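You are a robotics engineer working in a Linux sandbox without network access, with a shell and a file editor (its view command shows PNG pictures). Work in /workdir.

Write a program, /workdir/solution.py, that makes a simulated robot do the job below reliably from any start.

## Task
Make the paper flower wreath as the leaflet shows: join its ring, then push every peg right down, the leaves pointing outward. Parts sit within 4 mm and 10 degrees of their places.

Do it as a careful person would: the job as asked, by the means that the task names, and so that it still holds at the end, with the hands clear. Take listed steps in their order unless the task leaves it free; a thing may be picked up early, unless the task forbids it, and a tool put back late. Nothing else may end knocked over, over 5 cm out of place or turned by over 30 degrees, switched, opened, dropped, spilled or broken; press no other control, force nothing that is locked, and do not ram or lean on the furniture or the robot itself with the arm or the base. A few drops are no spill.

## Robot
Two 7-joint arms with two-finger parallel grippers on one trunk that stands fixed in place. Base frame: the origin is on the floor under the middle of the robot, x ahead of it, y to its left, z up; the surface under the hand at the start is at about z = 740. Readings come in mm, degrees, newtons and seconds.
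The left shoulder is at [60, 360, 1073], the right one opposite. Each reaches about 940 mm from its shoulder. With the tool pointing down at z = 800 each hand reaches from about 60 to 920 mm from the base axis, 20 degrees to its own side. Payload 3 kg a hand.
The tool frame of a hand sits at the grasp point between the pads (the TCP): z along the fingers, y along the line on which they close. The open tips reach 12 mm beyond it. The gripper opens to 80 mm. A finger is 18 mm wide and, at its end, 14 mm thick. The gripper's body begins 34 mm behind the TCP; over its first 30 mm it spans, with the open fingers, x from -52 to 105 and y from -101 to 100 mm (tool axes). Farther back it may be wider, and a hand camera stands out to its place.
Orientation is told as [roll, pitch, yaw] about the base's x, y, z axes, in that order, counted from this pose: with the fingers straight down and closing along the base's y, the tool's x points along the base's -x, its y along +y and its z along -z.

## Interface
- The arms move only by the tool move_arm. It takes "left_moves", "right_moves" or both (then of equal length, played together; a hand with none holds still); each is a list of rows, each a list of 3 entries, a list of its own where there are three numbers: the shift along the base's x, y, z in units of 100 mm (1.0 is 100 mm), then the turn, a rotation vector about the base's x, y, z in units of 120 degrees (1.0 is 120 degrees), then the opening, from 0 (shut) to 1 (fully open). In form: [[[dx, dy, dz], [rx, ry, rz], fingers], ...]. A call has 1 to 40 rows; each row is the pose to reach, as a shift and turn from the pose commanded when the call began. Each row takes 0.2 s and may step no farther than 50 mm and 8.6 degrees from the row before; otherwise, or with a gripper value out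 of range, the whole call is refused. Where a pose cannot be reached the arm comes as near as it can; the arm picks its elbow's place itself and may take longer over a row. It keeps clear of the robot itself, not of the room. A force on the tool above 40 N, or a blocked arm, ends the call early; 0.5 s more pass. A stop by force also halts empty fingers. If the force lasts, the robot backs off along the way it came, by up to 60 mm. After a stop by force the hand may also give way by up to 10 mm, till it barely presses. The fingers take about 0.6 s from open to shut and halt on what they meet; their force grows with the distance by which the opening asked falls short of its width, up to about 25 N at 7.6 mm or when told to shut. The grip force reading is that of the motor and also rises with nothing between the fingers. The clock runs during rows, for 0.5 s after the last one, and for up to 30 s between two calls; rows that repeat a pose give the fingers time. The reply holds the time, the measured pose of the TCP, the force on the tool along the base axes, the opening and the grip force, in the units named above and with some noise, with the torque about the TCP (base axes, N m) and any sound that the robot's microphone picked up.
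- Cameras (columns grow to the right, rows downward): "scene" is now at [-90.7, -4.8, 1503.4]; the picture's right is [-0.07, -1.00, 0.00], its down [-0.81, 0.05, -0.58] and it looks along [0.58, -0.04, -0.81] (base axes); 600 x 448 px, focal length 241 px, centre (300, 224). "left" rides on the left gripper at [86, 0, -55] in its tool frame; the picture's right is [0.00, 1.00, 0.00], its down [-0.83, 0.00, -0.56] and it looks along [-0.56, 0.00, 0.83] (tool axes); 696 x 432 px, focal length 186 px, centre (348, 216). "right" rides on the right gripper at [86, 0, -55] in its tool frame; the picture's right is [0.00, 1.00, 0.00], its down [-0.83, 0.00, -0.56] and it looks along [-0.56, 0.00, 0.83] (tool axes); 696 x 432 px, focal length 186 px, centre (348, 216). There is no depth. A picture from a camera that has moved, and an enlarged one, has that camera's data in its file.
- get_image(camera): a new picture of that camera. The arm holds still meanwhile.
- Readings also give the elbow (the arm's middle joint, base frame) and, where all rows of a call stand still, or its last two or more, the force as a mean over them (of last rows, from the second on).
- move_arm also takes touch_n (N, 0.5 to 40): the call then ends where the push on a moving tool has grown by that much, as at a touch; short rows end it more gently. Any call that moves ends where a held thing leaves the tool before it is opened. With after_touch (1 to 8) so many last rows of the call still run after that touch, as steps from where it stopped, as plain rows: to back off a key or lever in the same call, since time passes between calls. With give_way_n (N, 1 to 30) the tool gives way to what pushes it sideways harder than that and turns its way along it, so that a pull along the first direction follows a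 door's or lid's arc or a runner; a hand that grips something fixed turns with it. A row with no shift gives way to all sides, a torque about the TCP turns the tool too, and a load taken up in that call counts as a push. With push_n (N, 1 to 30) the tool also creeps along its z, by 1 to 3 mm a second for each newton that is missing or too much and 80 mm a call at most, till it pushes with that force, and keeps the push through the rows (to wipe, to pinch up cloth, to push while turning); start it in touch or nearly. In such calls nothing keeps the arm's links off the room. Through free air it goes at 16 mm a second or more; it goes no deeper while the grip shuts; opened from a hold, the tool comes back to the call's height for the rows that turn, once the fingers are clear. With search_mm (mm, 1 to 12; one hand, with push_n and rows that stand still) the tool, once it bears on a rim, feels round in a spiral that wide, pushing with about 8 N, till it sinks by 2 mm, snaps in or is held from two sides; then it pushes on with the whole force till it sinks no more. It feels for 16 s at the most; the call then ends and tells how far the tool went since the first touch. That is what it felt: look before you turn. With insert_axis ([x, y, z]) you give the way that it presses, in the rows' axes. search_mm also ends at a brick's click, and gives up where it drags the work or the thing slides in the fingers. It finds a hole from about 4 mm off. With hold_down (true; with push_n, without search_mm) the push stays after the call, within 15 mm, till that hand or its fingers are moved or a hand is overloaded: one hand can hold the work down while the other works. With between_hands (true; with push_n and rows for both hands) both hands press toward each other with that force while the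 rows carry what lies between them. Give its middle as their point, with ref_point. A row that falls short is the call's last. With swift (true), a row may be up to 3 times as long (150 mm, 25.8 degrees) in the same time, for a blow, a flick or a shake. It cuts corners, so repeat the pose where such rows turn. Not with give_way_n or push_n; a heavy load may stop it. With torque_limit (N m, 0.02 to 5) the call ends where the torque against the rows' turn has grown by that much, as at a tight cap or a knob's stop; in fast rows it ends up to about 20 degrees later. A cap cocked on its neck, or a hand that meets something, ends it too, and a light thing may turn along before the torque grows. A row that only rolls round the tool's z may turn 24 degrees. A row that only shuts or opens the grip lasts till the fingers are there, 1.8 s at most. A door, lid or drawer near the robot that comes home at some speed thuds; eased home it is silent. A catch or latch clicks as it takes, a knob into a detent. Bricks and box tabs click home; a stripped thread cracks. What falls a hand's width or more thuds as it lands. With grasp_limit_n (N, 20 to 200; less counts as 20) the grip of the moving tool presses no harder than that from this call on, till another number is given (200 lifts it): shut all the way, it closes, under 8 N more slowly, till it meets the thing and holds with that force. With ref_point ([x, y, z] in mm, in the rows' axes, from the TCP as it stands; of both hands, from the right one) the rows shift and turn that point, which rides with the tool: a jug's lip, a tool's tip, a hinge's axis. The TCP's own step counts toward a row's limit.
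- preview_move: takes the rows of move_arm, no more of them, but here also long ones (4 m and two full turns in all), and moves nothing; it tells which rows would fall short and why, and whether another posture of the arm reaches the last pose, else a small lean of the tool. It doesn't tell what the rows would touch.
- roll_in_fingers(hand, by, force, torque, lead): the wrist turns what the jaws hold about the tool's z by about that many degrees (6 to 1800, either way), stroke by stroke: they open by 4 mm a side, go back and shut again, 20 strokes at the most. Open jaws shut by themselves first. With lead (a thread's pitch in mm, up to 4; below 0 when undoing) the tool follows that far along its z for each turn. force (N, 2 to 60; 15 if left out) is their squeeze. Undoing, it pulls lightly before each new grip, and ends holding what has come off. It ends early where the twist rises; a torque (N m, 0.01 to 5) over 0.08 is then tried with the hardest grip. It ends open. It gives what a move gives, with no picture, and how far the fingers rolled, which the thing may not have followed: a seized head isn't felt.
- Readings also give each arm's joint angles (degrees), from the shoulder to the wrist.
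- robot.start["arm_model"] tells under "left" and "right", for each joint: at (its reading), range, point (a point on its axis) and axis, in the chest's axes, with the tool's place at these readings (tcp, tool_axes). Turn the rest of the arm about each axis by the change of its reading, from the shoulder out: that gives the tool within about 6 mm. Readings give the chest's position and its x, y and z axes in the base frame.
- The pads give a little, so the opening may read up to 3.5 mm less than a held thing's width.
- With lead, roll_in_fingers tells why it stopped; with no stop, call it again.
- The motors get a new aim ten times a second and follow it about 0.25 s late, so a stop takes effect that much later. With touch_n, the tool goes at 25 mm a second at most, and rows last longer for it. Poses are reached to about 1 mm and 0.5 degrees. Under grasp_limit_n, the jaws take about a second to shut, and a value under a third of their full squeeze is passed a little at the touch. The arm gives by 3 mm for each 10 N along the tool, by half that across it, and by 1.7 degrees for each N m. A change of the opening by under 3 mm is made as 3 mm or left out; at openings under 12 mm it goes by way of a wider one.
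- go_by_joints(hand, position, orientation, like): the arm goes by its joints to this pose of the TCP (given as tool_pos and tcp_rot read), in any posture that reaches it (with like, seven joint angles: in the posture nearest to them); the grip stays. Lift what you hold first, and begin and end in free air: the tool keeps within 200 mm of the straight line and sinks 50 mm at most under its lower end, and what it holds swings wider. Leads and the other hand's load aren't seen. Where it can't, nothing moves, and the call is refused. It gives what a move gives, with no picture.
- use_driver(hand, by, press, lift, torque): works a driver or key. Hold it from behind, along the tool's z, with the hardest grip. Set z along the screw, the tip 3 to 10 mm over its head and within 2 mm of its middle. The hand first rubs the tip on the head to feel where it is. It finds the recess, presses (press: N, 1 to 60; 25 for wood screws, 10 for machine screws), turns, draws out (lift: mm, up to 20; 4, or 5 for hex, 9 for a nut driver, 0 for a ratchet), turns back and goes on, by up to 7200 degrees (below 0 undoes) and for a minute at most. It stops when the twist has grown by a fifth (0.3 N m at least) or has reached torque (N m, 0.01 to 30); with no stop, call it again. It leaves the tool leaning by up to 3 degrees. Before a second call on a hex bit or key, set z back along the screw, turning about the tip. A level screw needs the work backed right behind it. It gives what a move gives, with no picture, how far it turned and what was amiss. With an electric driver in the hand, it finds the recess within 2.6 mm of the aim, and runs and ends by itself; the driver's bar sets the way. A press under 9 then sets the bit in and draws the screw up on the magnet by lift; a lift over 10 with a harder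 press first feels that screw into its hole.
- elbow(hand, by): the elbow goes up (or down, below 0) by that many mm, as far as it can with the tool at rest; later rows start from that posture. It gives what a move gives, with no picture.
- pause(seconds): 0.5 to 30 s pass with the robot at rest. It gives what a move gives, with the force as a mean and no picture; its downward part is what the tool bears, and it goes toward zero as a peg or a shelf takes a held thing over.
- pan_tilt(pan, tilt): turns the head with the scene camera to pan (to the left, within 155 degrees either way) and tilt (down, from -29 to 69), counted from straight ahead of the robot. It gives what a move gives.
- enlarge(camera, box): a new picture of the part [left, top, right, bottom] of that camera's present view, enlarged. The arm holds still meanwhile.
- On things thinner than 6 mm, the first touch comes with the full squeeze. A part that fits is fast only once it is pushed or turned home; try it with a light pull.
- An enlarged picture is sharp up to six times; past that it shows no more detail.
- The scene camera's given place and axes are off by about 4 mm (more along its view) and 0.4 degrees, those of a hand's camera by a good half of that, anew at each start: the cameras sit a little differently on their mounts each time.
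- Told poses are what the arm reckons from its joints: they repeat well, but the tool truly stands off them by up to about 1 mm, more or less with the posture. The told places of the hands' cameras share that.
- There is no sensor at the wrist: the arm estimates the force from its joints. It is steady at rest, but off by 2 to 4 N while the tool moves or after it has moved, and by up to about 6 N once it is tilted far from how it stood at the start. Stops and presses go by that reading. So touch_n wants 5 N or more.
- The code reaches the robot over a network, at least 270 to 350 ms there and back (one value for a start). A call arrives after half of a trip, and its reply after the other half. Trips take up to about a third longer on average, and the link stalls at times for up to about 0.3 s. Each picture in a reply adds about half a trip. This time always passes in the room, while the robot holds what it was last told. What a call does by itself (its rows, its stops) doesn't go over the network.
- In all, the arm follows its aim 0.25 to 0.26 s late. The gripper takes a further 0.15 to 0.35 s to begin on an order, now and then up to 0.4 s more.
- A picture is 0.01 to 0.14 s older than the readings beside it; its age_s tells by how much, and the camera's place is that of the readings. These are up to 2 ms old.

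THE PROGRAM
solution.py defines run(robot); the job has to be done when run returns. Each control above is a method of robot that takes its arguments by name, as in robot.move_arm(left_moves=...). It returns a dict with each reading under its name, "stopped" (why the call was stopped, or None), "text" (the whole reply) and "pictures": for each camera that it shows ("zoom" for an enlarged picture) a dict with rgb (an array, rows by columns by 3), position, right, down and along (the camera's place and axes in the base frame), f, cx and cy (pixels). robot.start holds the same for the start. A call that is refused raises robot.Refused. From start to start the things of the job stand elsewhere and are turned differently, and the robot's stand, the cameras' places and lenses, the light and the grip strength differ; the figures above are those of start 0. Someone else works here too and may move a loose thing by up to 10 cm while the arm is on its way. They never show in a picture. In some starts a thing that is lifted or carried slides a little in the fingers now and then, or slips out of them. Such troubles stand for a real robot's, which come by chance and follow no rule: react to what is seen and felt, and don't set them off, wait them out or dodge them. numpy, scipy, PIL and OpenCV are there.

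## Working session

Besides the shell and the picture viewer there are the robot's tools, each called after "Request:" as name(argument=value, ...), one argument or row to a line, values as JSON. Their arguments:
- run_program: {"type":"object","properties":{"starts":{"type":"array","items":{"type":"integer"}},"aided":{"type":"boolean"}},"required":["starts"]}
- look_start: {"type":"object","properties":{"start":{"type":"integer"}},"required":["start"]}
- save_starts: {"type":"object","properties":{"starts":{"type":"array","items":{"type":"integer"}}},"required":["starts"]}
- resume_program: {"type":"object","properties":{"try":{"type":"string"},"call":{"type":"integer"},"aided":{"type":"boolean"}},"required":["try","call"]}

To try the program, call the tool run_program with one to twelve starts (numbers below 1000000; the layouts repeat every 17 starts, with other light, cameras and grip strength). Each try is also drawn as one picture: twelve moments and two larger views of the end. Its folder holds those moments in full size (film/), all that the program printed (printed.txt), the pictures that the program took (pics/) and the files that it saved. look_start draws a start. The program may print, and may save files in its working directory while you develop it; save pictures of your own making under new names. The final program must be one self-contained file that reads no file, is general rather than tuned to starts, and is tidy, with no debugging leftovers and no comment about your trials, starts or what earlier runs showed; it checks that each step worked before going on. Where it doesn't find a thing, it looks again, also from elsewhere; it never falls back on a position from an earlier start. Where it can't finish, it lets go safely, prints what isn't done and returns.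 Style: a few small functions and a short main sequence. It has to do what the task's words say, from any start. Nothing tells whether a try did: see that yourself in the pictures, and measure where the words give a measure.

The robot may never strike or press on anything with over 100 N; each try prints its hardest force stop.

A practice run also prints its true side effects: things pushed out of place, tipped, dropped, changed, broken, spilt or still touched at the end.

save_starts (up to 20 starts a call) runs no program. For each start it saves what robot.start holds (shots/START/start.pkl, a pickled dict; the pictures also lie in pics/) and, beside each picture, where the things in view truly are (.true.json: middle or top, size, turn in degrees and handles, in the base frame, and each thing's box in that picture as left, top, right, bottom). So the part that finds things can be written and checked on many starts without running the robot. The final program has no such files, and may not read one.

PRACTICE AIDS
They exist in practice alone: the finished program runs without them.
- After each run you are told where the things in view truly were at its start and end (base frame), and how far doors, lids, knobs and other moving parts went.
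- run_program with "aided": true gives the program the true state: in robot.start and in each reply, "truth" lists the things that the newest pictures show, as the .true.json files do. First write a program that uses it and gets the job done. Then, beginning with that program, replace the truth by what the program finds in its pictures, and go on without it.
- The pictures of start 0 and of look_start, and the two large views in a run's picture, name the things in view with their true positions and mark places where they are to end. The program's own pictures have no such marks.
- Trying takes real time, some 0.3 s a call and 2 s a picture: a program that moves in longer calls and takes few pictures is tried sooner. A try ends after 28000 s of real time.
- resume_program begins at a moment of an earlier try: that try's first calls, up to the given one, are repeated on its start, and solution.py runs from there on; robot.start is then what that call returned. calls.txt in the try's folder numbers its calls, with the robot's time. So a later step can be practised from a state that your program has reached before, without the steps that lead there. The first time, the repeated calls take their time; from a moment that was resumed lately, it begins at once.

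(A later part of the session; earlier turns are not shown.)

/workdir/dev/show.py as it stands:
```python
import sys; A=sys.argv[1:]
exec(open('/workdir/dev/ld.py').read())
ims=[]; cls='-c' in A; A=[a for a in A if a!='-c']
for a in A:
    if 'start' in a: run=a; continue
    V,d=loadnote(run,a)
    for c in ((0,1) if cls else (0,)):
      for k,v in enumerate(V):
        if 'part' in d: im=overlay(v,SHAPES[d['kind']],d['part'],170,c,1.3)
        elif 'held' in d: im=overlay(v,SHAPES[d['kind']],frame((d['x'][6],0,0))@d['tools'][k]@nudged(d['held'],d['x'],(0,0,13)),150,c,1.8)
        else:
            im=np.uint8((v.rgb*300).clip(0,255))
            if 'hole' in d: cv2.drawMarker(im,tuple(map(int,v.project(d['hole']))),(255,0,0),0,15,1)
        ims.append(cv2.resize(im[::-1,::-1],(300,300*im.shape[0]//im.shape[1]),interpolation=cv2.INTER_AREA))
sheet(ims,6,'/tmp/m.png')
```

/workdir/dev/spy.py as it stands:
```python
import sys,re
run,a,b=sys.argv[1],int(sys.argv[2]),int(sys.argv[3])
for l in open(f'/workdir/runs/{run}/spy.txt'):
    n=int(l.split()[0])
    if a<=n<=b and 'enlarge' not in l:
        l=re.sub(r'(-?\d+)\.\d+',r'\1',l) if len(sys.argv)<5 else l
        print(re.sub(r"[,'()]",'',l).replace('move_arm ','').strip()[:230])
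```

```bash
cd /workdir; cat src/c_ring.py src/e_bench.py src/z_dbg.py; cat mk.sh; python3 dev/spy.py 028_start17 820 837 | cut -c1-330
```

```text
# ------------------------------------------------------------------ joining the ring

DOVETAIL = spin(39) @ frame((MID_RADIUS, 9, -ARC_THICKNESS))
SOCKET = spin(-90) @ DOVETAIL
NEXT_ARC = DOVETAIL @ frame((0, 0.45, 0)) @ inv(DOVETAIL) @ spin(90)
ARC_GRIP = {"socket": spin(-22.9) @ tool_pose((MID_RADIUS, 0, -1), 90),
            "dovetail": spin(10.9) @ tool_pose((MID_RADIUS, 0, -1), -90)}
ARC_END = {"socket": SOCKET, "dovetail": DOVETAIL}
ARC_PLACE = {"socket": NEXT_ARC, "dovetail": inv(NEXT_ARC)}
ARC_OPENING = 53


def joint_offset(arc, mate, end):
    """How far an arc's end is from its place in the mate: outward, along the ring, up."""
    return (inv(mate @ ARC_PLACE[end] @ ARC_END[end]) @ arc @ ARC_END[end])[:3, 3]


def is_entered(arc, mate, end):
    offset = joint_offset(arc, mate, end)
    return norm(offset[:2]) < 5 and offset[2] < ARC_THICKNESS - 1.3


def see_arc(rig, hand, guesses, end, tab=False):
    """The pose of the arc that lies near one of the guesses."""
    guess = guesses[0]
    rig.travel(hand, tool_pose(arc_middle(guess) + (0, 0, 65), heading((guess @ ARC_GRIP[end])[:, 0]) + 180))
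    view = rig.look(hand, arc_middle(guess), 100)
    angles = heading(guess[:, 0]) + np.arange(-21, 22, 3)
    matched = match_arcs(view, arc_middle(guess), 25, angles, 1.5, tab)[0][1]
    arc, count = max((fit_arc([view], g, tab, level=False) for g in (*guesses, matched)), key=lambda f: f[1])
    note("see_arc", count, six(arc), view=view, arcs=[arc])
    if count < 90:
        raise Setback("the arc is not where it was")
    return arc


def grip_arc(rig, hand, arc, end):
    """Takes the arc with the hand's camera over that end; gives its pose in the tool's frame."""
    grip = arc @ ARC_GRIP[end]
    rig.move(hand, lift(50) @ grip, lift(25) @ grip, opening=ARC_OPENING)
    if not rig.move(hand, grip, step=3, touch_n=10):
        raise Setback("the fingers met something beside the arc")
    rig.stay(hand, 0, grasp_limit_n=200)
    if not 43 < rig.gap(hand) < 51:
        raise Setback("the fingers missed the arc")
    rig.load[hand] = "arc", rig.pose(hand)
    return inv(rig.pose(hand)) @ arc


def put_arc_back(rig, hand):
    rig.travel(hand, lift(25) @ rig.load[hand][1])
    rig.move(hand, rig.load[hand][1], step=3, touch_n=7)
    let_go(rig, hand, 7)


def enter_joint(rig, hand, held, mate, end, tab, slope):
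    """Sets the held arc's end into the mate's, with light taps till it sinks.

    The arc's other end is kept higher by the slope. Gives the held arc and the mate as last seen.
    """
    place, tip = ARC_PLACE[end], ARC_END[end]
    raised = frame(tip[:3, 3], (slope if end == "socket" else -slope, 0, 0)) @ frame(-tip[:3, 3])
    for tap in range(20):
        view = rig.look(hand, carry((mate @ place + rig.pose(hand) @ held) / 2, (*tip[:2, 3], 0)), 55)
        arc, count = fit_arc([view], rig.pose(hand) @ held, widths=(4, 2, 0.7), level=False)
        seen, mate_count = fit_arc([view], mate, tab, widths=(1, 0.6) if tap else (3, 1.5, 0.6))
        note("tap", tap, count, mate_count, joint_offset(arc, seen, end), turn_of(inv(rig.pose(hand)) @ arc @ ARC_GRIP[end]), view=view, arcs=[arc, seen])
        if count < 35 or mate_count < 25 or rig.gap(hand) < 43:
            raise Setback("lost sight of the joint")
        held, mate = inv(rig.pose(hand)) @ arc, seen
        if is_entered(arc, mate, end):
            return held, mate
        if norm(turn_of(held @ ARC_GRIP[end])) > 12:
            break
        rig.move(hand, lift(4 if tap else 1) @ rig.pose(hand))
        rig.settle(hand, lift(ARC_THICKNESS + 1.5) @ mate @ place @ raised @ inv(held), (held @ tip)[:3, 3], 0.3)
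        rig.move(hand, lift(-4) @ rig.pose(hand), step=2.1)
    raise Setback("the joint did not go together")


def let_go(rig, hand, play):
    """Opens the fingers by so much, and draws them back."""
    rig.stay(hand, min(rig.gap(hand) + play, 80))
    rig.load[hand] = None
    rig.move(hand, rig.pose(hand) @ lift(-45), step=15)


def set_arc(rig, hand, ring, arc, end):
    """Takes the arc, joins that end to the ring, and lets it down; gives where it was left."""
    k = 0 if end == "dovetail" else len(ring) - 1
    closing = len(ring) == 3 and end == "socket"
    held = grip_arc(rig, hand, arc, end)
    if not is_entered(arc, ring[-1], "socket"):
        rig.travel(hand, lift(26) @ ring[k] @ NEXT_ARC @ frame((0, 15, 0)) @ inv(held))
    held, ring[k] = enter_joint(rig, hand, held, ring[k], end, k == 0,
                                2.5 if closing else -3 if end == "dovetail" else 0)
    if closing:
        miss = carry(ring[0] @ inv(NEXT_ARC) - rig.pose(hand) @ held, DOVETAIL[:3, 3])
        rig.move(hand, frame((*miss[:2], 0)) @ rig.pose(hand))
        rig.move(hand, lift(-3) @ rig.pose(hand))
    else:
        seat = ring[k] @ ARC_PLACE[end] @ inv(held)
        rig.move(hand, lift(8) @ seat, lift(-2) @ seat, step=3, touch_n=12)
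    arc = rig.pose(hand) @ held
    let_go(rig, hand, 7)
    return arc


# ------------------------------------------------------------------ what lies where

KINDS = ("sprig", "zinnia", "marigold", "bow")
PEG_DEPTH = 13.3
SEATS = {kind: [spin(first + 90 * k) @ frame((MID_RADIUS, 0, -PEG_DEPTH)) for k in range(4)]
         for kind, first in (("sprig", 45), ("zinnia", -20), ("marigold", 20))}
SEATS["bow"] = [frame((TAB_HOLE, 0, -PEG_DEPTH), (0, 0, 90))]
SAME_TURNS = {"sprig": (0,), "bow": (0, 180), **{kind: range(0, 360, 15) for kind in ROUND}}
# For each colour: two heights at which what has it is at its widest, and the height of its top.
HEIGHTS = {"magenta": (773, 783, 794), "yellow": (773, 783, 794), "red": (763, 773, 783),
           "green": (757, 767, 780), "wood": (762, 764, 764), "mat": (744, 754, 749)}


def find_leaflet(view, hanger):
    guess = frame((*hanger[:2, 3] + (230, 0), TABLE_Z))
    sight = Sight(view.shrunk(2), SHAPES["leaflet"], guess[:3, 3])
    sight.evidence = cv2.morphologyEx(sight.evidence, cv2.MORPH_CLOSE, np.ones((9, 9)))[..., None]
    return refine([sight], guess, (50, 50, 0, 0, 0, 12), 25)[1]


class Bench:
    """What is known of the table: the wreath so far, the loose things, and all that is in the way."""

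    def __init__(self, hanger, leaflet):
        self.home, self.ring, self.leaflet = hanger, [hanger], [(SHAPES["leaflet"], leaflet)]
        self.placed, self.loose, self.loose_arcs, self.felt = set(), [], [], []
        self.grid = plan_grid(hanger[:3, 3] + (90, 0, 0), (306, 570), 3)
        self.layers = {colour: np.zeros(self.grid.shape[:2], bool) for colour in HEIGHTS}
        face = carry(leaflet, plan_grid((148, 0, 0), (148, 212), 8).reshape(-1, 3) @ [(0.5, 0, 0.87), (0, 1, 0), (0, 0, 0)])
        self.leaflet_points = np.vstack([face] + [face[::3] + (behind, 0, 0) for behind in (40, 80, 120)])

    def seat(self, kind, k):
        return self.ring[0] @ SEATS[kind][k]

    def empty_seats(self, kind):
        return [k for k in range(len(SEATS[kind])) if (kind, k) not in self.placed]

    def arcs(self):
        return [(SHAPES["arc" if k else "hanger"], arc) for k, arc in enumerate(self.ring + self.loose_arcs)]

    def parts(self):
        return [(SHAPES[kind], self.seat(kind, k)) for kind, k in self.placed]

    def known(self):
        return self.arcs() + self.parts()

    def count_in(self, kind, part):
        """Counts the part as done if it sits right down in an empty seat; tells whether it does."""
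        for k, turn in itertools.product(self.empty_seats(kind), SAME_TURNS[kind]):
            seat = self.seat(kind, k) @ spin(turn)
            if is_near(part @ lift(22), seat @ lift(22), 6, 12):
                self.placed.add((kind, k))
                return True
        return False

    def check_parts(self, view):
        """Strikes off the parts that this view doesn't show in their seats."""
        for kind, k in list(self.placed):
            shape, seat = SHAPES[kind], self.seat(kind, k)
            where = cover(view, [(shape, seat)], 0, shape.colours[0]) > 0
            if Sight(view, shape, seat[:3, 3]).evidence[where, 0].mean() < -0.5:
                note("struck", kind, k, view=view)
                self.placed.remove((kind, k))

    def survey(self, views):
        """Maps the colours that the views show beside the known things, and lists the loose parts."""
        plans = {colour: 0 for colour in HEIGHTS}
        for view in views:
            colours, unknown = view.colours(), 1 - cover(view, self.parts() + self.leaflet, 6)
            for colour in ("green", "wood", "mat"):
                colours[colour] *= 1 - cover(view, self.arcs(), 6)
            for colour, (*levels, _) in HEIGHTS.items():
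                shown = cv2.morphologyEx(colours[colour] * unknown, cv2.MORPH_OPEN, np.ones((3, 3)))
                plans[colour] = np.maximum(plans[colour], [view.plan(shown, at_height(self.grid[..., :2], z))
                                                           for z in levels])
        self.layers = {colour: plan.min(0) > 0.5 for colour, plan in plans.items()}
        self.loose = []
        for kind in KINDS:
            density = gaussian_filter(plans[SHAPES[kind].colours[0]].mean(0), 4.5)
            for _ in self.empty_seats(kind):
                if density.max() > (0.3 if kind in ROUND else 0.12):
                    point = self.grid.reshape(-1, 3)[density.argmax()]
                    self.loose.append((kind, point))
                    density[norm(self.grid - point, axis=2) < (42 if kind in ROUND else 55)] = 0

    def forget(self, points):
        """Takes the loose part at these points off the map."""
        apart = cKDTree(points[:, :2]).query(self.grid[..., :2], distance_upper_bound=20)[0] > 13
        for colour in ("magenta", "yellow", "red", "green"):
            self.layers[colour] &= apart

    def obstacles(self, point):
        """Points on all that stands near this point."""
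        cloud = [self.leaflet_points, *self.felt] + [carry(pose, shape.points) for shape, pose in self.known()]
        for colour, (*_, top) in HEIGHTS.items():
            cells = self.grid[::2, ::2, :2][binary_dilation(self.layers[colour], np.ones((3, 3)))[::2, ::2]]
            cloud += [at_height(cells, z) for z in range(top, 748, -18)]
        cloud = np.vstack(cloud)
        return cloud[norm((cloud - point)[:, :2], axis=1) < np.where(cloud[:, 2] > 750, 150 + (cloud[:, 2] - 750), 60)]

    def wreath_room(self):
        """The cells that the wreath and the fingers that join it need."""
        cells = carry(inv(self.home), self.grid)[..., :2]
        leaves = [norm(cells - polar(128, a), axis=2) < 28 for a in range(45, 360, 90)]
        return np.any([norm(cells, axis=2) < 136, *leaves], 0)

    def in_the_way(self):
        room = self.wreath_room()
        return [(kind, point) for kind, point in self.loose
                if (room & self.layers[SHAPES[kind].colours[0]] & (norm(self.grid - point, axis=2) < 40)).sum() > 3]

    def free_spot(self, hand):
        """The middle of a bare patch of the mat, by choice on this hand's side."""
        bare = cv2.morphologyEx(np.uint8(self.layers["mat"]), cv2.MORPH_CLOSE, np.ones((3, 3))) & ~self.wreath_room()
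        room = 3 * cv2.distanceTransform(bare, cv2.DIST_L2, 5)
        handy = np.array([self.home[0, 3], self.home[1, 3] + 200 * SIDE[hand], self.home[2, 3]])
        worth = np.minimum(room, 75) - 0.04 * norm(self.grid - handy, axis=2)
        return self.grid.reshape(-1, 3)[worth.argmax()]


import pickle
from PIL import Image
np.set_printoptions(precision=2, suppress=True, linewidth=200)
def dump(name, view, **more):
    d = dict(vars(view)); d['rgb'] = None
    Image.fromarray(np.uint8((view.rgb * 215).clip(0, 255))).save(name + '.jpg', quality=96, subsampling=0)
    pickle.dump(dict(view=d, **more), open(name + '.pkl', 'wb'))
def six(T): return np.r_[T[:3, 3], turn_of(T)]
def rep(rig, hand, tag=''):
    s = rig.state
    print(tag, 't', s['t'], tool_coordinates(hand, rig.pose(hand)), 'F', s[hand + '_contact_force'], 'gap', s[hand + '_finger_gap'], s['stopped'] or '',
          ' | '.join(l for l in s['text'].split('\n') if l and not l.startswith(('left_', 'right_', 't:', 'chest', 'head', 'left joints', 'right joints'))))
class Spy:
    def __init__(s, r): s.r = r; s.start = r.start; s.Refused = r.Refused; s.n = 0; s.log = open('spy.txt', 'w')
    def __getattr__(s, name):
        def call(**kw):
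            out = getattr(s.r, name)(**kw); s.n += 1; CALLS[0] = s.n
            note = ' | '.join(l for l in out.get('text', '').split('\n') if l and not l.startswith(('left_', 'right_', 't:', 'chest', 'head', 'left joints', 'right joints')))
            hs = [h for h in HANDS if h + '_moves' in kw or kw.get('hand') == h]
            print(s.n, name, out.get('t'), *[(h[0], len(kw.get(h + '_moves', [])), out.get(h + '_tool_pos'), out.get(h + '_tcp_rot'), out.get(h + '_contact_force'), out.get(h + '_finger_gap'), out.get(h + '_gripper_force'), out.get(h + '_elbow'), np.round(out.get(h + '_joint angles', [])).astype(int).tolist()) for h in hs], note[:400] if name not in ('enlarge', 'get_image') else '', file=s.log, flush=True)
            return out
        return call
NOTES = [0]
def note(tag, *a, view=None, views=None, **more):
    NOTES[0] += 1
    for key in ('known', 'leaflet'):
        if key in more: more[key] = [([n for n, q in SHAPES.items() if q is sh][0], p) for sh, p in more[key]]
    if view is not None: dump(f'n{NOTES[0]:03d}_{tag}', view, **more)
    for k, v in enumerate(views or ()): dump(f'n{NOTES[0]:03d}_{tag}{k}', v, **more)
    with open('log.txt', 'a') as f: print(NOTES[0], f'c{CALLS[0]}', tag, *[np.round(x, 2) if isinstance(x, (float, np.floating)) else x for x in a], file=f)
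CALLS = [0]
_run = run
def run(robot): _run(Spy(robot))
#!/bin/bash
# usage: ./mk.sh [exp file]
cd /workdir; cat src/[a-y]_*.py > solution.py; if [ -n "$1" ]; then cat src/z_dbg.py src/$1.py >> solution.py; fi
python3 -c "import solution" && wc -l solution.py
821 1358 r 12 [690 -359 1079] [0 0 -0] [-1 1 0] 79 0 [217 -353 1359] [6 14 -7 99 2 68 -1]
822 1361 l 5 [455 -25 854] [-11 9 39] [0 -0 1] 46 17 [147 190 1338] [76 22 -30 130 50 28 44]
823 1362 l 1 [455 -25 854] [-11 9 39] [0 0 1] 46 17 [147 190 1338] [76 22 -30 130 50 28 44]
824 preview_move None l 10 None None None None None None [] every row is in reach
825 1367 l 20 [397 -153 851] [24 10 -80] [1 0 1] 46 17 [89 117 1289] [94 36 -34 112 -11 40 -9]
826 1371 l 11 [365 -224 849] [-9 44 -153] [1 1 3] 46 17 [89 70 1223] [91 49 -23 86 -26 68 -64]
827 1372 l 3 [366 -223 792] [-9 44 -154] [2 1 1] 46 17 [91 55 1189] [90 56 -23 84 -25 64 -62]
828 1374 l 6 [366 -223 777] [-9 44 -154] [-0 0 6] 46 16 [93 53 1180] [90 57 -23 83 -25 64 -61]
829 1376 l 1 [366 -223 777] [-9 44 -154] [0 0 2] 60 0 [93 53 1180] [90 57 -23 83 -25 64 -61]
830 1377 l 3 [340 -243 806] [-9 44 -154] [2 -0 0] 60 0 [84 54 1188] [91 56 -22 80 -24 69 -62]
831 1379 l 1 [340 -243 808] [-9 44 -153] [0 0 1] 70 0 [84 54 1188] [91 56 -22 80 -24 69 -61]
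832 1381 l 4 [316 -264 839] [-9 44 -153] [2 0 0] 70 0 [113 63 1197] [81 53 -4 75 -36 79 -56]
833 1382 l 20 [315 -264 839] [-9 44 -153] [2 0 0] 70 0 [113 63 1197] [81 53 -4 75 -36 79 -56] left hand out of reach approached as far as the arm can: row 1 row 1: the arm would meet the other arm; short by 11 mm and 0 degrees
834 1384 l 1 [315 -264 839] [-9 44 -153] [2 0 0] 80 0 [113 63 1197] [81 53 -4 75 -36 79 -56]
835 1385 l 3 [315 -264 839] [-9 44 -153] [2 0 0] 80 0 [113 63 1197] [81 53 -4 75 -36 79 -56] left hand out of reach approached as far as the arm can: row 1 row 1: the arm would meet the other arm; short by 15 mm and 0 degrees
836 1386 l 20 [315 -264 839] [-9 44 -153] [2 0 0] 80 0 [113 63 1197] [81 53 -4 75 -36 79 -56] left hand out of reach approached as far as the arm can: row 1 row 1: the arm would meet the other arm; short by 11 mm and 0 degrees
837 1387 l 1 [315 -264 839] [-9 44 -153] [2 0 0] 80 0 [113 63 1197] [81 53 -4 75 -36 79 -56]
```

```bash
cd /workdir; cat src/f_plan.py; sed -n '833p;836p' runs/028_start17/spy.txt | cut -c1-900; cat runs/028_start17/printed.txt | cut -c1-200 | tail -20
```

```text
# ------------------------------------------------------------------ choosing poses for the hand

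MAT_Z = 749.0
# Boxes of the hand that reach back without end: least x, greatest x, least |y|, greatest |y|, front z.
HAND_BOXES = [(-25, 25, -99, 101, -34), (-52, 0, -99, 16, -41), (0, 92, -99, 30, -46),
              (0, 112, -99, 30, -66), (-50, 50, -99, 50, -105)]
# A way to take a part: height over the peg's tip, turns about the peg, width there, and opening to come with.
Grip = namedtuple("Grip", "height turns width opening")
ANY_TURN = range(0, 360, 15)
PEG_GRIP = Grip(-3, (0, 90, 180, 270), 7, 28)
GRIPS = {"sprig": [Grip(29, (0, 180), 14, 28), Grip(34, (90, 270), 15, 30), PEG_GRIP],
         "bow": [Grip(30, (0, 180), 18, 36), Grip(25, (90, 270), 73, 80), PEG_GRIP],
         **{kind: [Grip(33, ANY_TURN, 46, 60), Grip(27, ANY_TURN, 46, 60), PEG_GRIP._replace(turns=ANY_TURN)]
            for kind in ROUND}}
REGRIP_COST = 25
Plan = namedtuple("Plan", "cost poses width opening", defaults=(None, None))


def clearance(tool, obstacles, width, opening, floor):
    """The least distance of the hand from the obstacles and the floor; below 0 where they meet."""
    boxes = np.float32([*HAND_BOXES, (-9, 9, width / 2, opening / 2 + 14, tip_reach(opening)),
                        (-11, 11, width / 2, opening / 2 + 26, -15)])
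    left, right, inner, outer, front = boxes.T[:, :, None]
    x, y, z = np.float32(carry(inv(tool), obstacles).T)
    apart = np.maximum.reduce([left - x, x - right, inner - abs(y), abs(y) - outer, z - front])
    up = tool[2]
    lowest = up[3] + np.minimum(left * up[0], right * up[0]) - outer * abs(up[1]) + front * up[2]
    return min(apart.min(initial=99), lowest.min() - floor)


def strain(hand, tool):
    """By how much (mm or degrees) a pose lies beyond the arm's easy range."""
    flange = carry(tool, (0, 0, -207)) - shoulder(hand)
    outward = flange - tool[:3, 2] * (flange @ tool[:3, 2])
    wrist = flange - 88 * outward / norm(outward)
    twist = tool_coordinates(hand, tool)[3] - middle_twist(hand, tool)
    return max(norm(wrist) - 700, 230 - norm(wrist[:2]), abs(twist) - 145, 0)


def hazard(hand, tool, obstacles, width=80, opening=80, floor=MAT_Z, steepest=56):
    """The cost of a tool pose: for being near things, for leaning, and for straining the arm."""
    lean = tilt_of(tool @ DOWN)
    if lean > steepest:
        return np.inf
    near = -clearance(tool, obstacles, width, opening, floor) / 3
    return 10 * (np.exp(near) if near < 1 else np.e * near) + (lean / 25) ** 2 + (strain(hand, tool) / 6) ** 2


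def best_plan(rig, hand, plans, purpose, limit=130):
    """The cheapest of the plans whose poses the arm can reach; after setbacks, chance has a say."""
    tried = []
    for plan in sorted(plans, key=lambda plan: plan.cost + rig.setbacks * RANDOM.exponential()):
        if plan.cost < limit and len(tried) < 12 and not any(is_near(plan.poses[0], pose, 10, 12) for pose in tried):
            if rig.can_reach(hand, plan.poses):
                return plan
            tried.append(plan.poses[0])
    raise Setback(f"no way to {purpose}")


def hand_for(rig, point, *onward):
    """The hand that has these points best within its reach; after setbacks, chance has a say."""
    def bother(hand):
        own, other = (norm((np.array([point, *onward]) - shoulder(h))[:, :2], axis=1) for h in (hand, OTHER[hand]))
        return (np.maximum.reduce([0.5 * (340 - own), own - 740, 2 * (300 - other)]).clip(0).sum() + 0.1 * own[0]
                + 15 * rig.setbacks * RANDOM.exponential())

    return min(HANDS, key=bother)


def grasps(hand, kind, part, obstacles, seat=None, seat_obstacles=None):
    """All ways to take a part, from its head's side or else by its peg, with an eye to its seat if one is given."""
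    points = carry(part, SHAPES[kind].points)
    floor = np.clip(points[:, 2].min(), TABLE_Z, MAT_Z)
    for rank, (height, turns, width, opening) in enumerate(GRIPS[kind]):
        cloud = np.vstack([obstacles, points[norm(SHAPES[kind].points - (0, 0, height), axis=1) > width / 2 + 20]])
        pitches = range(140, 221, 10) if height == PEG_GRIP.height else range(-110, 111, 10)
        rolls = (0,) if kind in ROUND else range(-30, 31, 10)
        for pitch, roll, short in itertools.product(pitches, rolls, (0, 4)):
            slant = frame(turn=(0, pitch, 0)) @ frame(turn=(roll, 0, 0))
            grips = [lift(height) @ spin(turn) @ slant @ DOWN @ lift(-short) for turn in turns]
            askew = 180 - tilt_of(slant) if height == PEG_GRIP.height else tilt_of(slant)
            onward = [0.15 * askew + REGRIP_COST * (seat is not None)] * len(grips)
            if seat is not None and tilt_of(slant) < 33:
                direct = [hazard(hand, seat @ grip, seat_obstacles, width, width + 8) + (askew / 18) ** 2
                          for grip in grips]
                onward = np.minimum(onward, direct if kind == "sprig" else min(direct))
            for grip, cost in zip(grips, onward):
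                cost += hazard(hand, part @ grip, cloud, width, opening, floor) + (roll / 9) ** 2 + short + 4 * rank
                if cost < np.inf:
                    yield Plan(cost, (part @ grip @ lift(-40), part @ grip), width, opening)


def meetings(hand, meeting, grips, obstacles, slope):
    """All ways for a hand to come to a part in the air in one of these grips, by choice closing at this slope."""
    for grip in grips:
        tool = meeting @ grip
        twist = tool_coordinates(hand, tool)[3] - middle_twist(hand, tool)
        askew = np.degrees(np.arctan2(abs(tool[2, 1]), norm(tool[:2, 1]))) - slope
        cost = hazard(hand, tool, obstacles, steepest=100) + abs(twist) / 30 + abs(askew) / 5
        yield Plan(cost, (tool @ lift(-50), tool))


def set_downs(hand, kind, held, spot, obstacles, width):
    """All ways to set a held part down at the spot, as upright as can be."""
    askew = DOWN @ held
    for lean, twist in itertools.product(np.linspace(0, min(tilt_of(askew), 55), 9), range(0, 360, 15)):
        tool = spin(twist) @ frame(turn=(*polar(lean, heading(askew[:, 2]) - 90), 0)) @ DOWN
        points = carry(tool @ held, SHAPES[kind].points)
        middle = carry(tool @ held, SHAPES[kind].middle)
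        tool = frame((*(spot - middle)[:2], MAT_Z - points[:, 2].min())) @ tool
        yield Plan(hazard(hand, tool, obstacles, width, width + 14) + 0.25 * tilt_of(tool @ held), [tool])


def view_rounds(hand, point, obstacles):
    """All ways to show a point to the hand's camera from three sides."""
    for twist, back, height in itertools.product(range(0, 360, 30), (0, 50, 100), (0, 40, 80)):
        facing = frame((*point[:2], CLEAR_Z + height), (0, 0, twist))
        poses = [facing @ frame((ahead - back, aside, 0)) @ DOWN for ahead, aside in ((60, 90), (0, 0), (60, -90))]
        cost = max(hazard(hand, lift(-15) @ pose, obstacles, 0, 110) for pose in poses)
        yield Plan(cost + height / 20 + back / 100 + abs(wrap(twist - heading(point - shoulder(hand)))) / 90, poses)
833 move_arm 1382.4 ('l', 20, [315.9, -264.0, 839.2], [-9.4, 44.6, -153.6], [2.4, 0.2, 0.5], 70.3, 0.0, [113.1, 63.0, 1197.9], [81, 53, -4, 75, -36, 79, -56]) left hand out of reach, approached as far as the arm can: row 1 (row 1: the arm would meet the other arm; short by 11.0 mm and 0.0 degrees)
836 move_arm 1386.3 ('l', 20, [315.9, -264.0, 839.2], [-9.4, 44.6, -153.6], [2.4, 0.3, 0.4], 80.1, 0.0, [113.1, 63.0, 1197.9], [81, 53, -4, 75, -36, 79, -56]) left hand out of reach, approached as far as the arm can: row 1 (row 1: the arm would meet the other arm; short by 11.0 mm and 0.0 degrees)
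Trying again: the marigold has moved.
Trying again: no way to put the marigold in as it is held.
Trying again: row 1 steps farther than a row can; nothing moved.
Trying again: row 1 steps farther than a row can; nothing moved.
Trying again: row 1 steps farther than a row can; nothing moved.
Trying again: row 1 steps farther than a row can; nothing moved.
Trying again: row 1 steps farther than a row can; nothing moved.
Trying again: row 1 steps farther than a row can; nothing moved.
Trying again: row 1 steps farther than a row can; nothing moved.
Trying again: row 1 steps farther than a row can; nothing moved.
Not in place: marigold, bow
```

View /workdir/runs/028_start17/film.png

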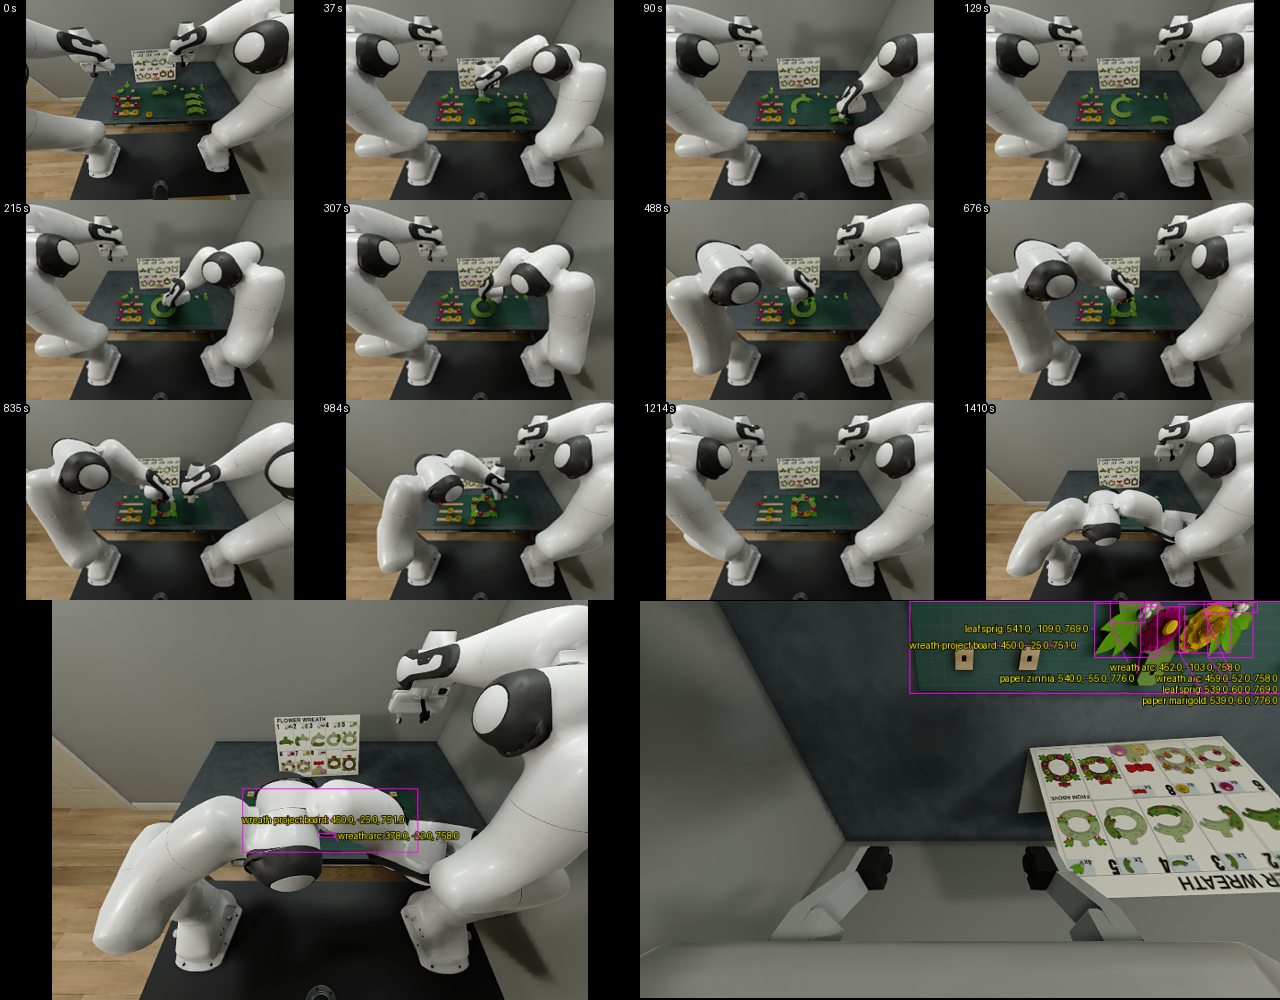

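```bash
cd /workdir; python3 dev/show.py -c 028_start17 202 204 206; cat runs/028_start23/log.txt | cut -c1-170 | sed -n '25,75p'; cat runs/028_start23/printed.txt | cut -c1-200 | tail -20
```

```text
25 c110 tap 0 114 82 [-10.02   8.83  27.84] [-0.07  3.98 -0.15]
26 c122 tap 1 164 57 [-0.03 -0.12 14.66] [-0.02  3.99 -0.2 ]
27 c128 see_arc 163 [655.02 -24.5  766.58   0.53  -0.05  89.3 ]
28 c128 ends [-0.74  0.17  0.04]
29 c133 survey 2 spr[773. 314.] spr[ 791. -187.] spr[761. 122.] spr[ 806. -355.] zin[482. 326.] zin[671. 257.] zin[ 548. -187.] zin[593. 335.] mar[ 722. -190.] mar[743. 1
30 c136 see_arc 171 [ 523.73 -315.23  766.37    0.36   -0.44   -0.26]
31 c136 ends [-326.14  263.91    1.83]
32 c144 tap 0 102 78 [-10.33   8.78  26.28] [-0.57  0.43 -0.  ]
33 c156 tap 1 131 59 [-0.29  0.16 15.27] [-0.49  0.29 -0.02]
34 c162 see_arc 166 [654.23 -25.68 766.33   0.85   0.34 178.85]
35 c162 ends [-0.76  0.53  0.  ]
36 c168 survey 1 spr[773. 314.] spr[ 791. -187.] spr[761. 122.] spr[ 806. -355.] zin[482. 326.] zin[671. 257.] zin[ 548. -187.] zin[593. 335.] mar[ 722. -190.] mar[743. 1
37 c171 see_arc 175 [656.06 -25.17 767.24   0.65   0.13  -0.3 ]
38 c175 see_arc 166 [654.06 -25.63 766.29   0.89   0.39 178.91]
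39 c179 see_arc 180 [ 448.86 -315.46  766.48    0.42   -0.28   -0.26]
40 c179 ends [239.67 182.66  -2.93] [  -1.59 -262.05    2.25]
41 c185 tap 0 74 80 [-9.95 10.02 26.56] [-0.11  0.56 -0.15]
42 c189 tap 1 112 52 [ 0.18 -0.36 16.12] [-0.15  0.38 -0.32]
43 c196 see_arc 173 [655.38 -24.82 787.74   7.86   0.94 -90.65]
44 c196 ends [-5.06 -0.42  9.83] [-1.16  1.66 20.03]
45 c201 SETBACK the right hand did not get to [ 633. -109.  792.] stopped in row 4 (right hand): the held thing left the tool; the commanded pose is now the measured one
46 c209 survey 1 spr[773. 314.] spr[ 791. -187.] spr[761. 122.] spr[ 806. -355.] zin[482. 326.] zin[671. 257.] zin[ 548. -187.] zin[593. 335.] mar[ 722. -190.] mar[743. 1
47 c212 see_arc 139 [658.   -24.92 767.73   0.68   0.27  -1.04]
48 c217 see_arc 168 [ 669.51  -37.83  770.89    2.57    0.76 -179.29]
49 c221 see_arc 39 [668.7  -39.8  783.07   7.21   2.18 -87.42]
50 c221 SETBACK the arc is not where it was None
51 c228 survey 1 spr[773. 314.] spr[ 791. -187.] spr[761. 122.] spr[ 806. -355.] zin[482. 326.] zin[ 548. -187.] zin[671. 257.] zin[593. 335.] mar[ 722. -190.] mar[743. 1
52 c231 see_arc 144 [657.84 -25.09 767.57   0.6    0.24  -1.  ]
53 c235 see_arc 159 [ 669.55  -37.95  770.68    2.47    0.69 -179.27]
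54 c239 see_arc 39 [671.31 -39.52 773.2    3.53  -0.9  -88.47]
55 c239 SETBACK the arc is not where it was None
56 c257 survey 1 spr[779. 320.] spr[764. 125.] spr[ 788. -187.] spr[ 803. -349.] zin[ 557. -184.] zin[680. 257.] zin[488. 329.] zin[599. 335.] mar[ 722. -187.] mar[749. 1
57 c264 part left sprig 1289.95 [734.62 140.34 748.85   3.43   9.81 -19.94] 10.34
58 c265 grasp 9.41 [ 739.94  137.35  782.3  -110.      5.06    9.02] [ -0.  -0.  34.  -0.  -0. -90.] 15
59 c268 still 1638.35 [-0.13  0.1 ]
60 c270 gap 14.1 15.3 [-1.0, -0.1, 2.6]
61 c272 set_down [ 643.79 -234.71  767.  ] [ 626.68 -205.87  783.95 -150.     -0.      0.  ] 0.22
62 c281 survey 1 spr[773. 314.] spr[ 641. -238.] spr[ 791. -187.] spr[ 806. -355.] zin[482. 326.] zin[ 548. -187.] zin[671. 257.] zin[593. 335.] mar[ 722. -190.] mar[743.
63 c284 see_arc 145 [657.87 -25.18 767.47   0.63   0.23  -1.02]
64 c288 see_arc 176 [ 669.39  -37.69  771.4     3.2     0.34 -179.34]
65 c292 see_arc 41 [666.75 -40.76 792.35  10.66   5.62 -86.63]
66 c292 SETBACK the arc is not where it was None
67 c299 survey 1 spr[773. 314.] spr[ 641. -238.] spr[ 791. -187.] spr[ 806. -355.] zin[482. 326.] zin[ 548. -187.] zin[671. 257.] zin[593. 335.] mar[ 722. -190.] mar[743.
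68 c302 see_arc 145 [657.8  -25.13 767.1    0.51   0.11  -1.01]
69 c306 see_arc 176 [ 669.52  -37.74  771.4     3.2     0.33 -179.32]
70 c310 see_arc 41 [666.82 -40.93 792.98  10.71   6.03 -86.56]
71 c310 SETBACK the arc is not where it was None
72 c317 survey 1 spr[773. 314.] spr[ 641. -238.] spr[ 791. -187.] spr[ 806. -355.] zin[482. 326.] zin[671. 257.] zin[593. 335.] zin[ 548. -187.] mar[ 722. -190.] mar[743.
73 c320 see_arc 141 [657.9  -25.34 767.25   0.6    0.14  -1.03]
74 c324 see_arc 179 [ 669.49  -37.9   771.09    3.19    0.31 -179.32]
75 c328 see_arc 36 [672.48 -39.68 762.3   -3.33  -3.3  -88.82]
Trying again: the right hand did not get to [ 633. -109.  792.].
Trying again: the arc is not where it was.
Trying again: the arc is not where it was.
Trying again: the arc is not where it was.
Trying again: the arc is not where it was.
Trying again: the arc is not where it was.
Trying again: the arc is not where it was.
Trying again: the arc is not where it was.
Trying again: the arc is not where it was.
Trying again: the arc is not where it was.
Trying again: the arc is not where it was.
Not in place: arc, sprig, sprig, sprig, sprig, zinnia, zinnia, zinnia, zinnia, marigold, marigold, marigold, marigold, bow
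```

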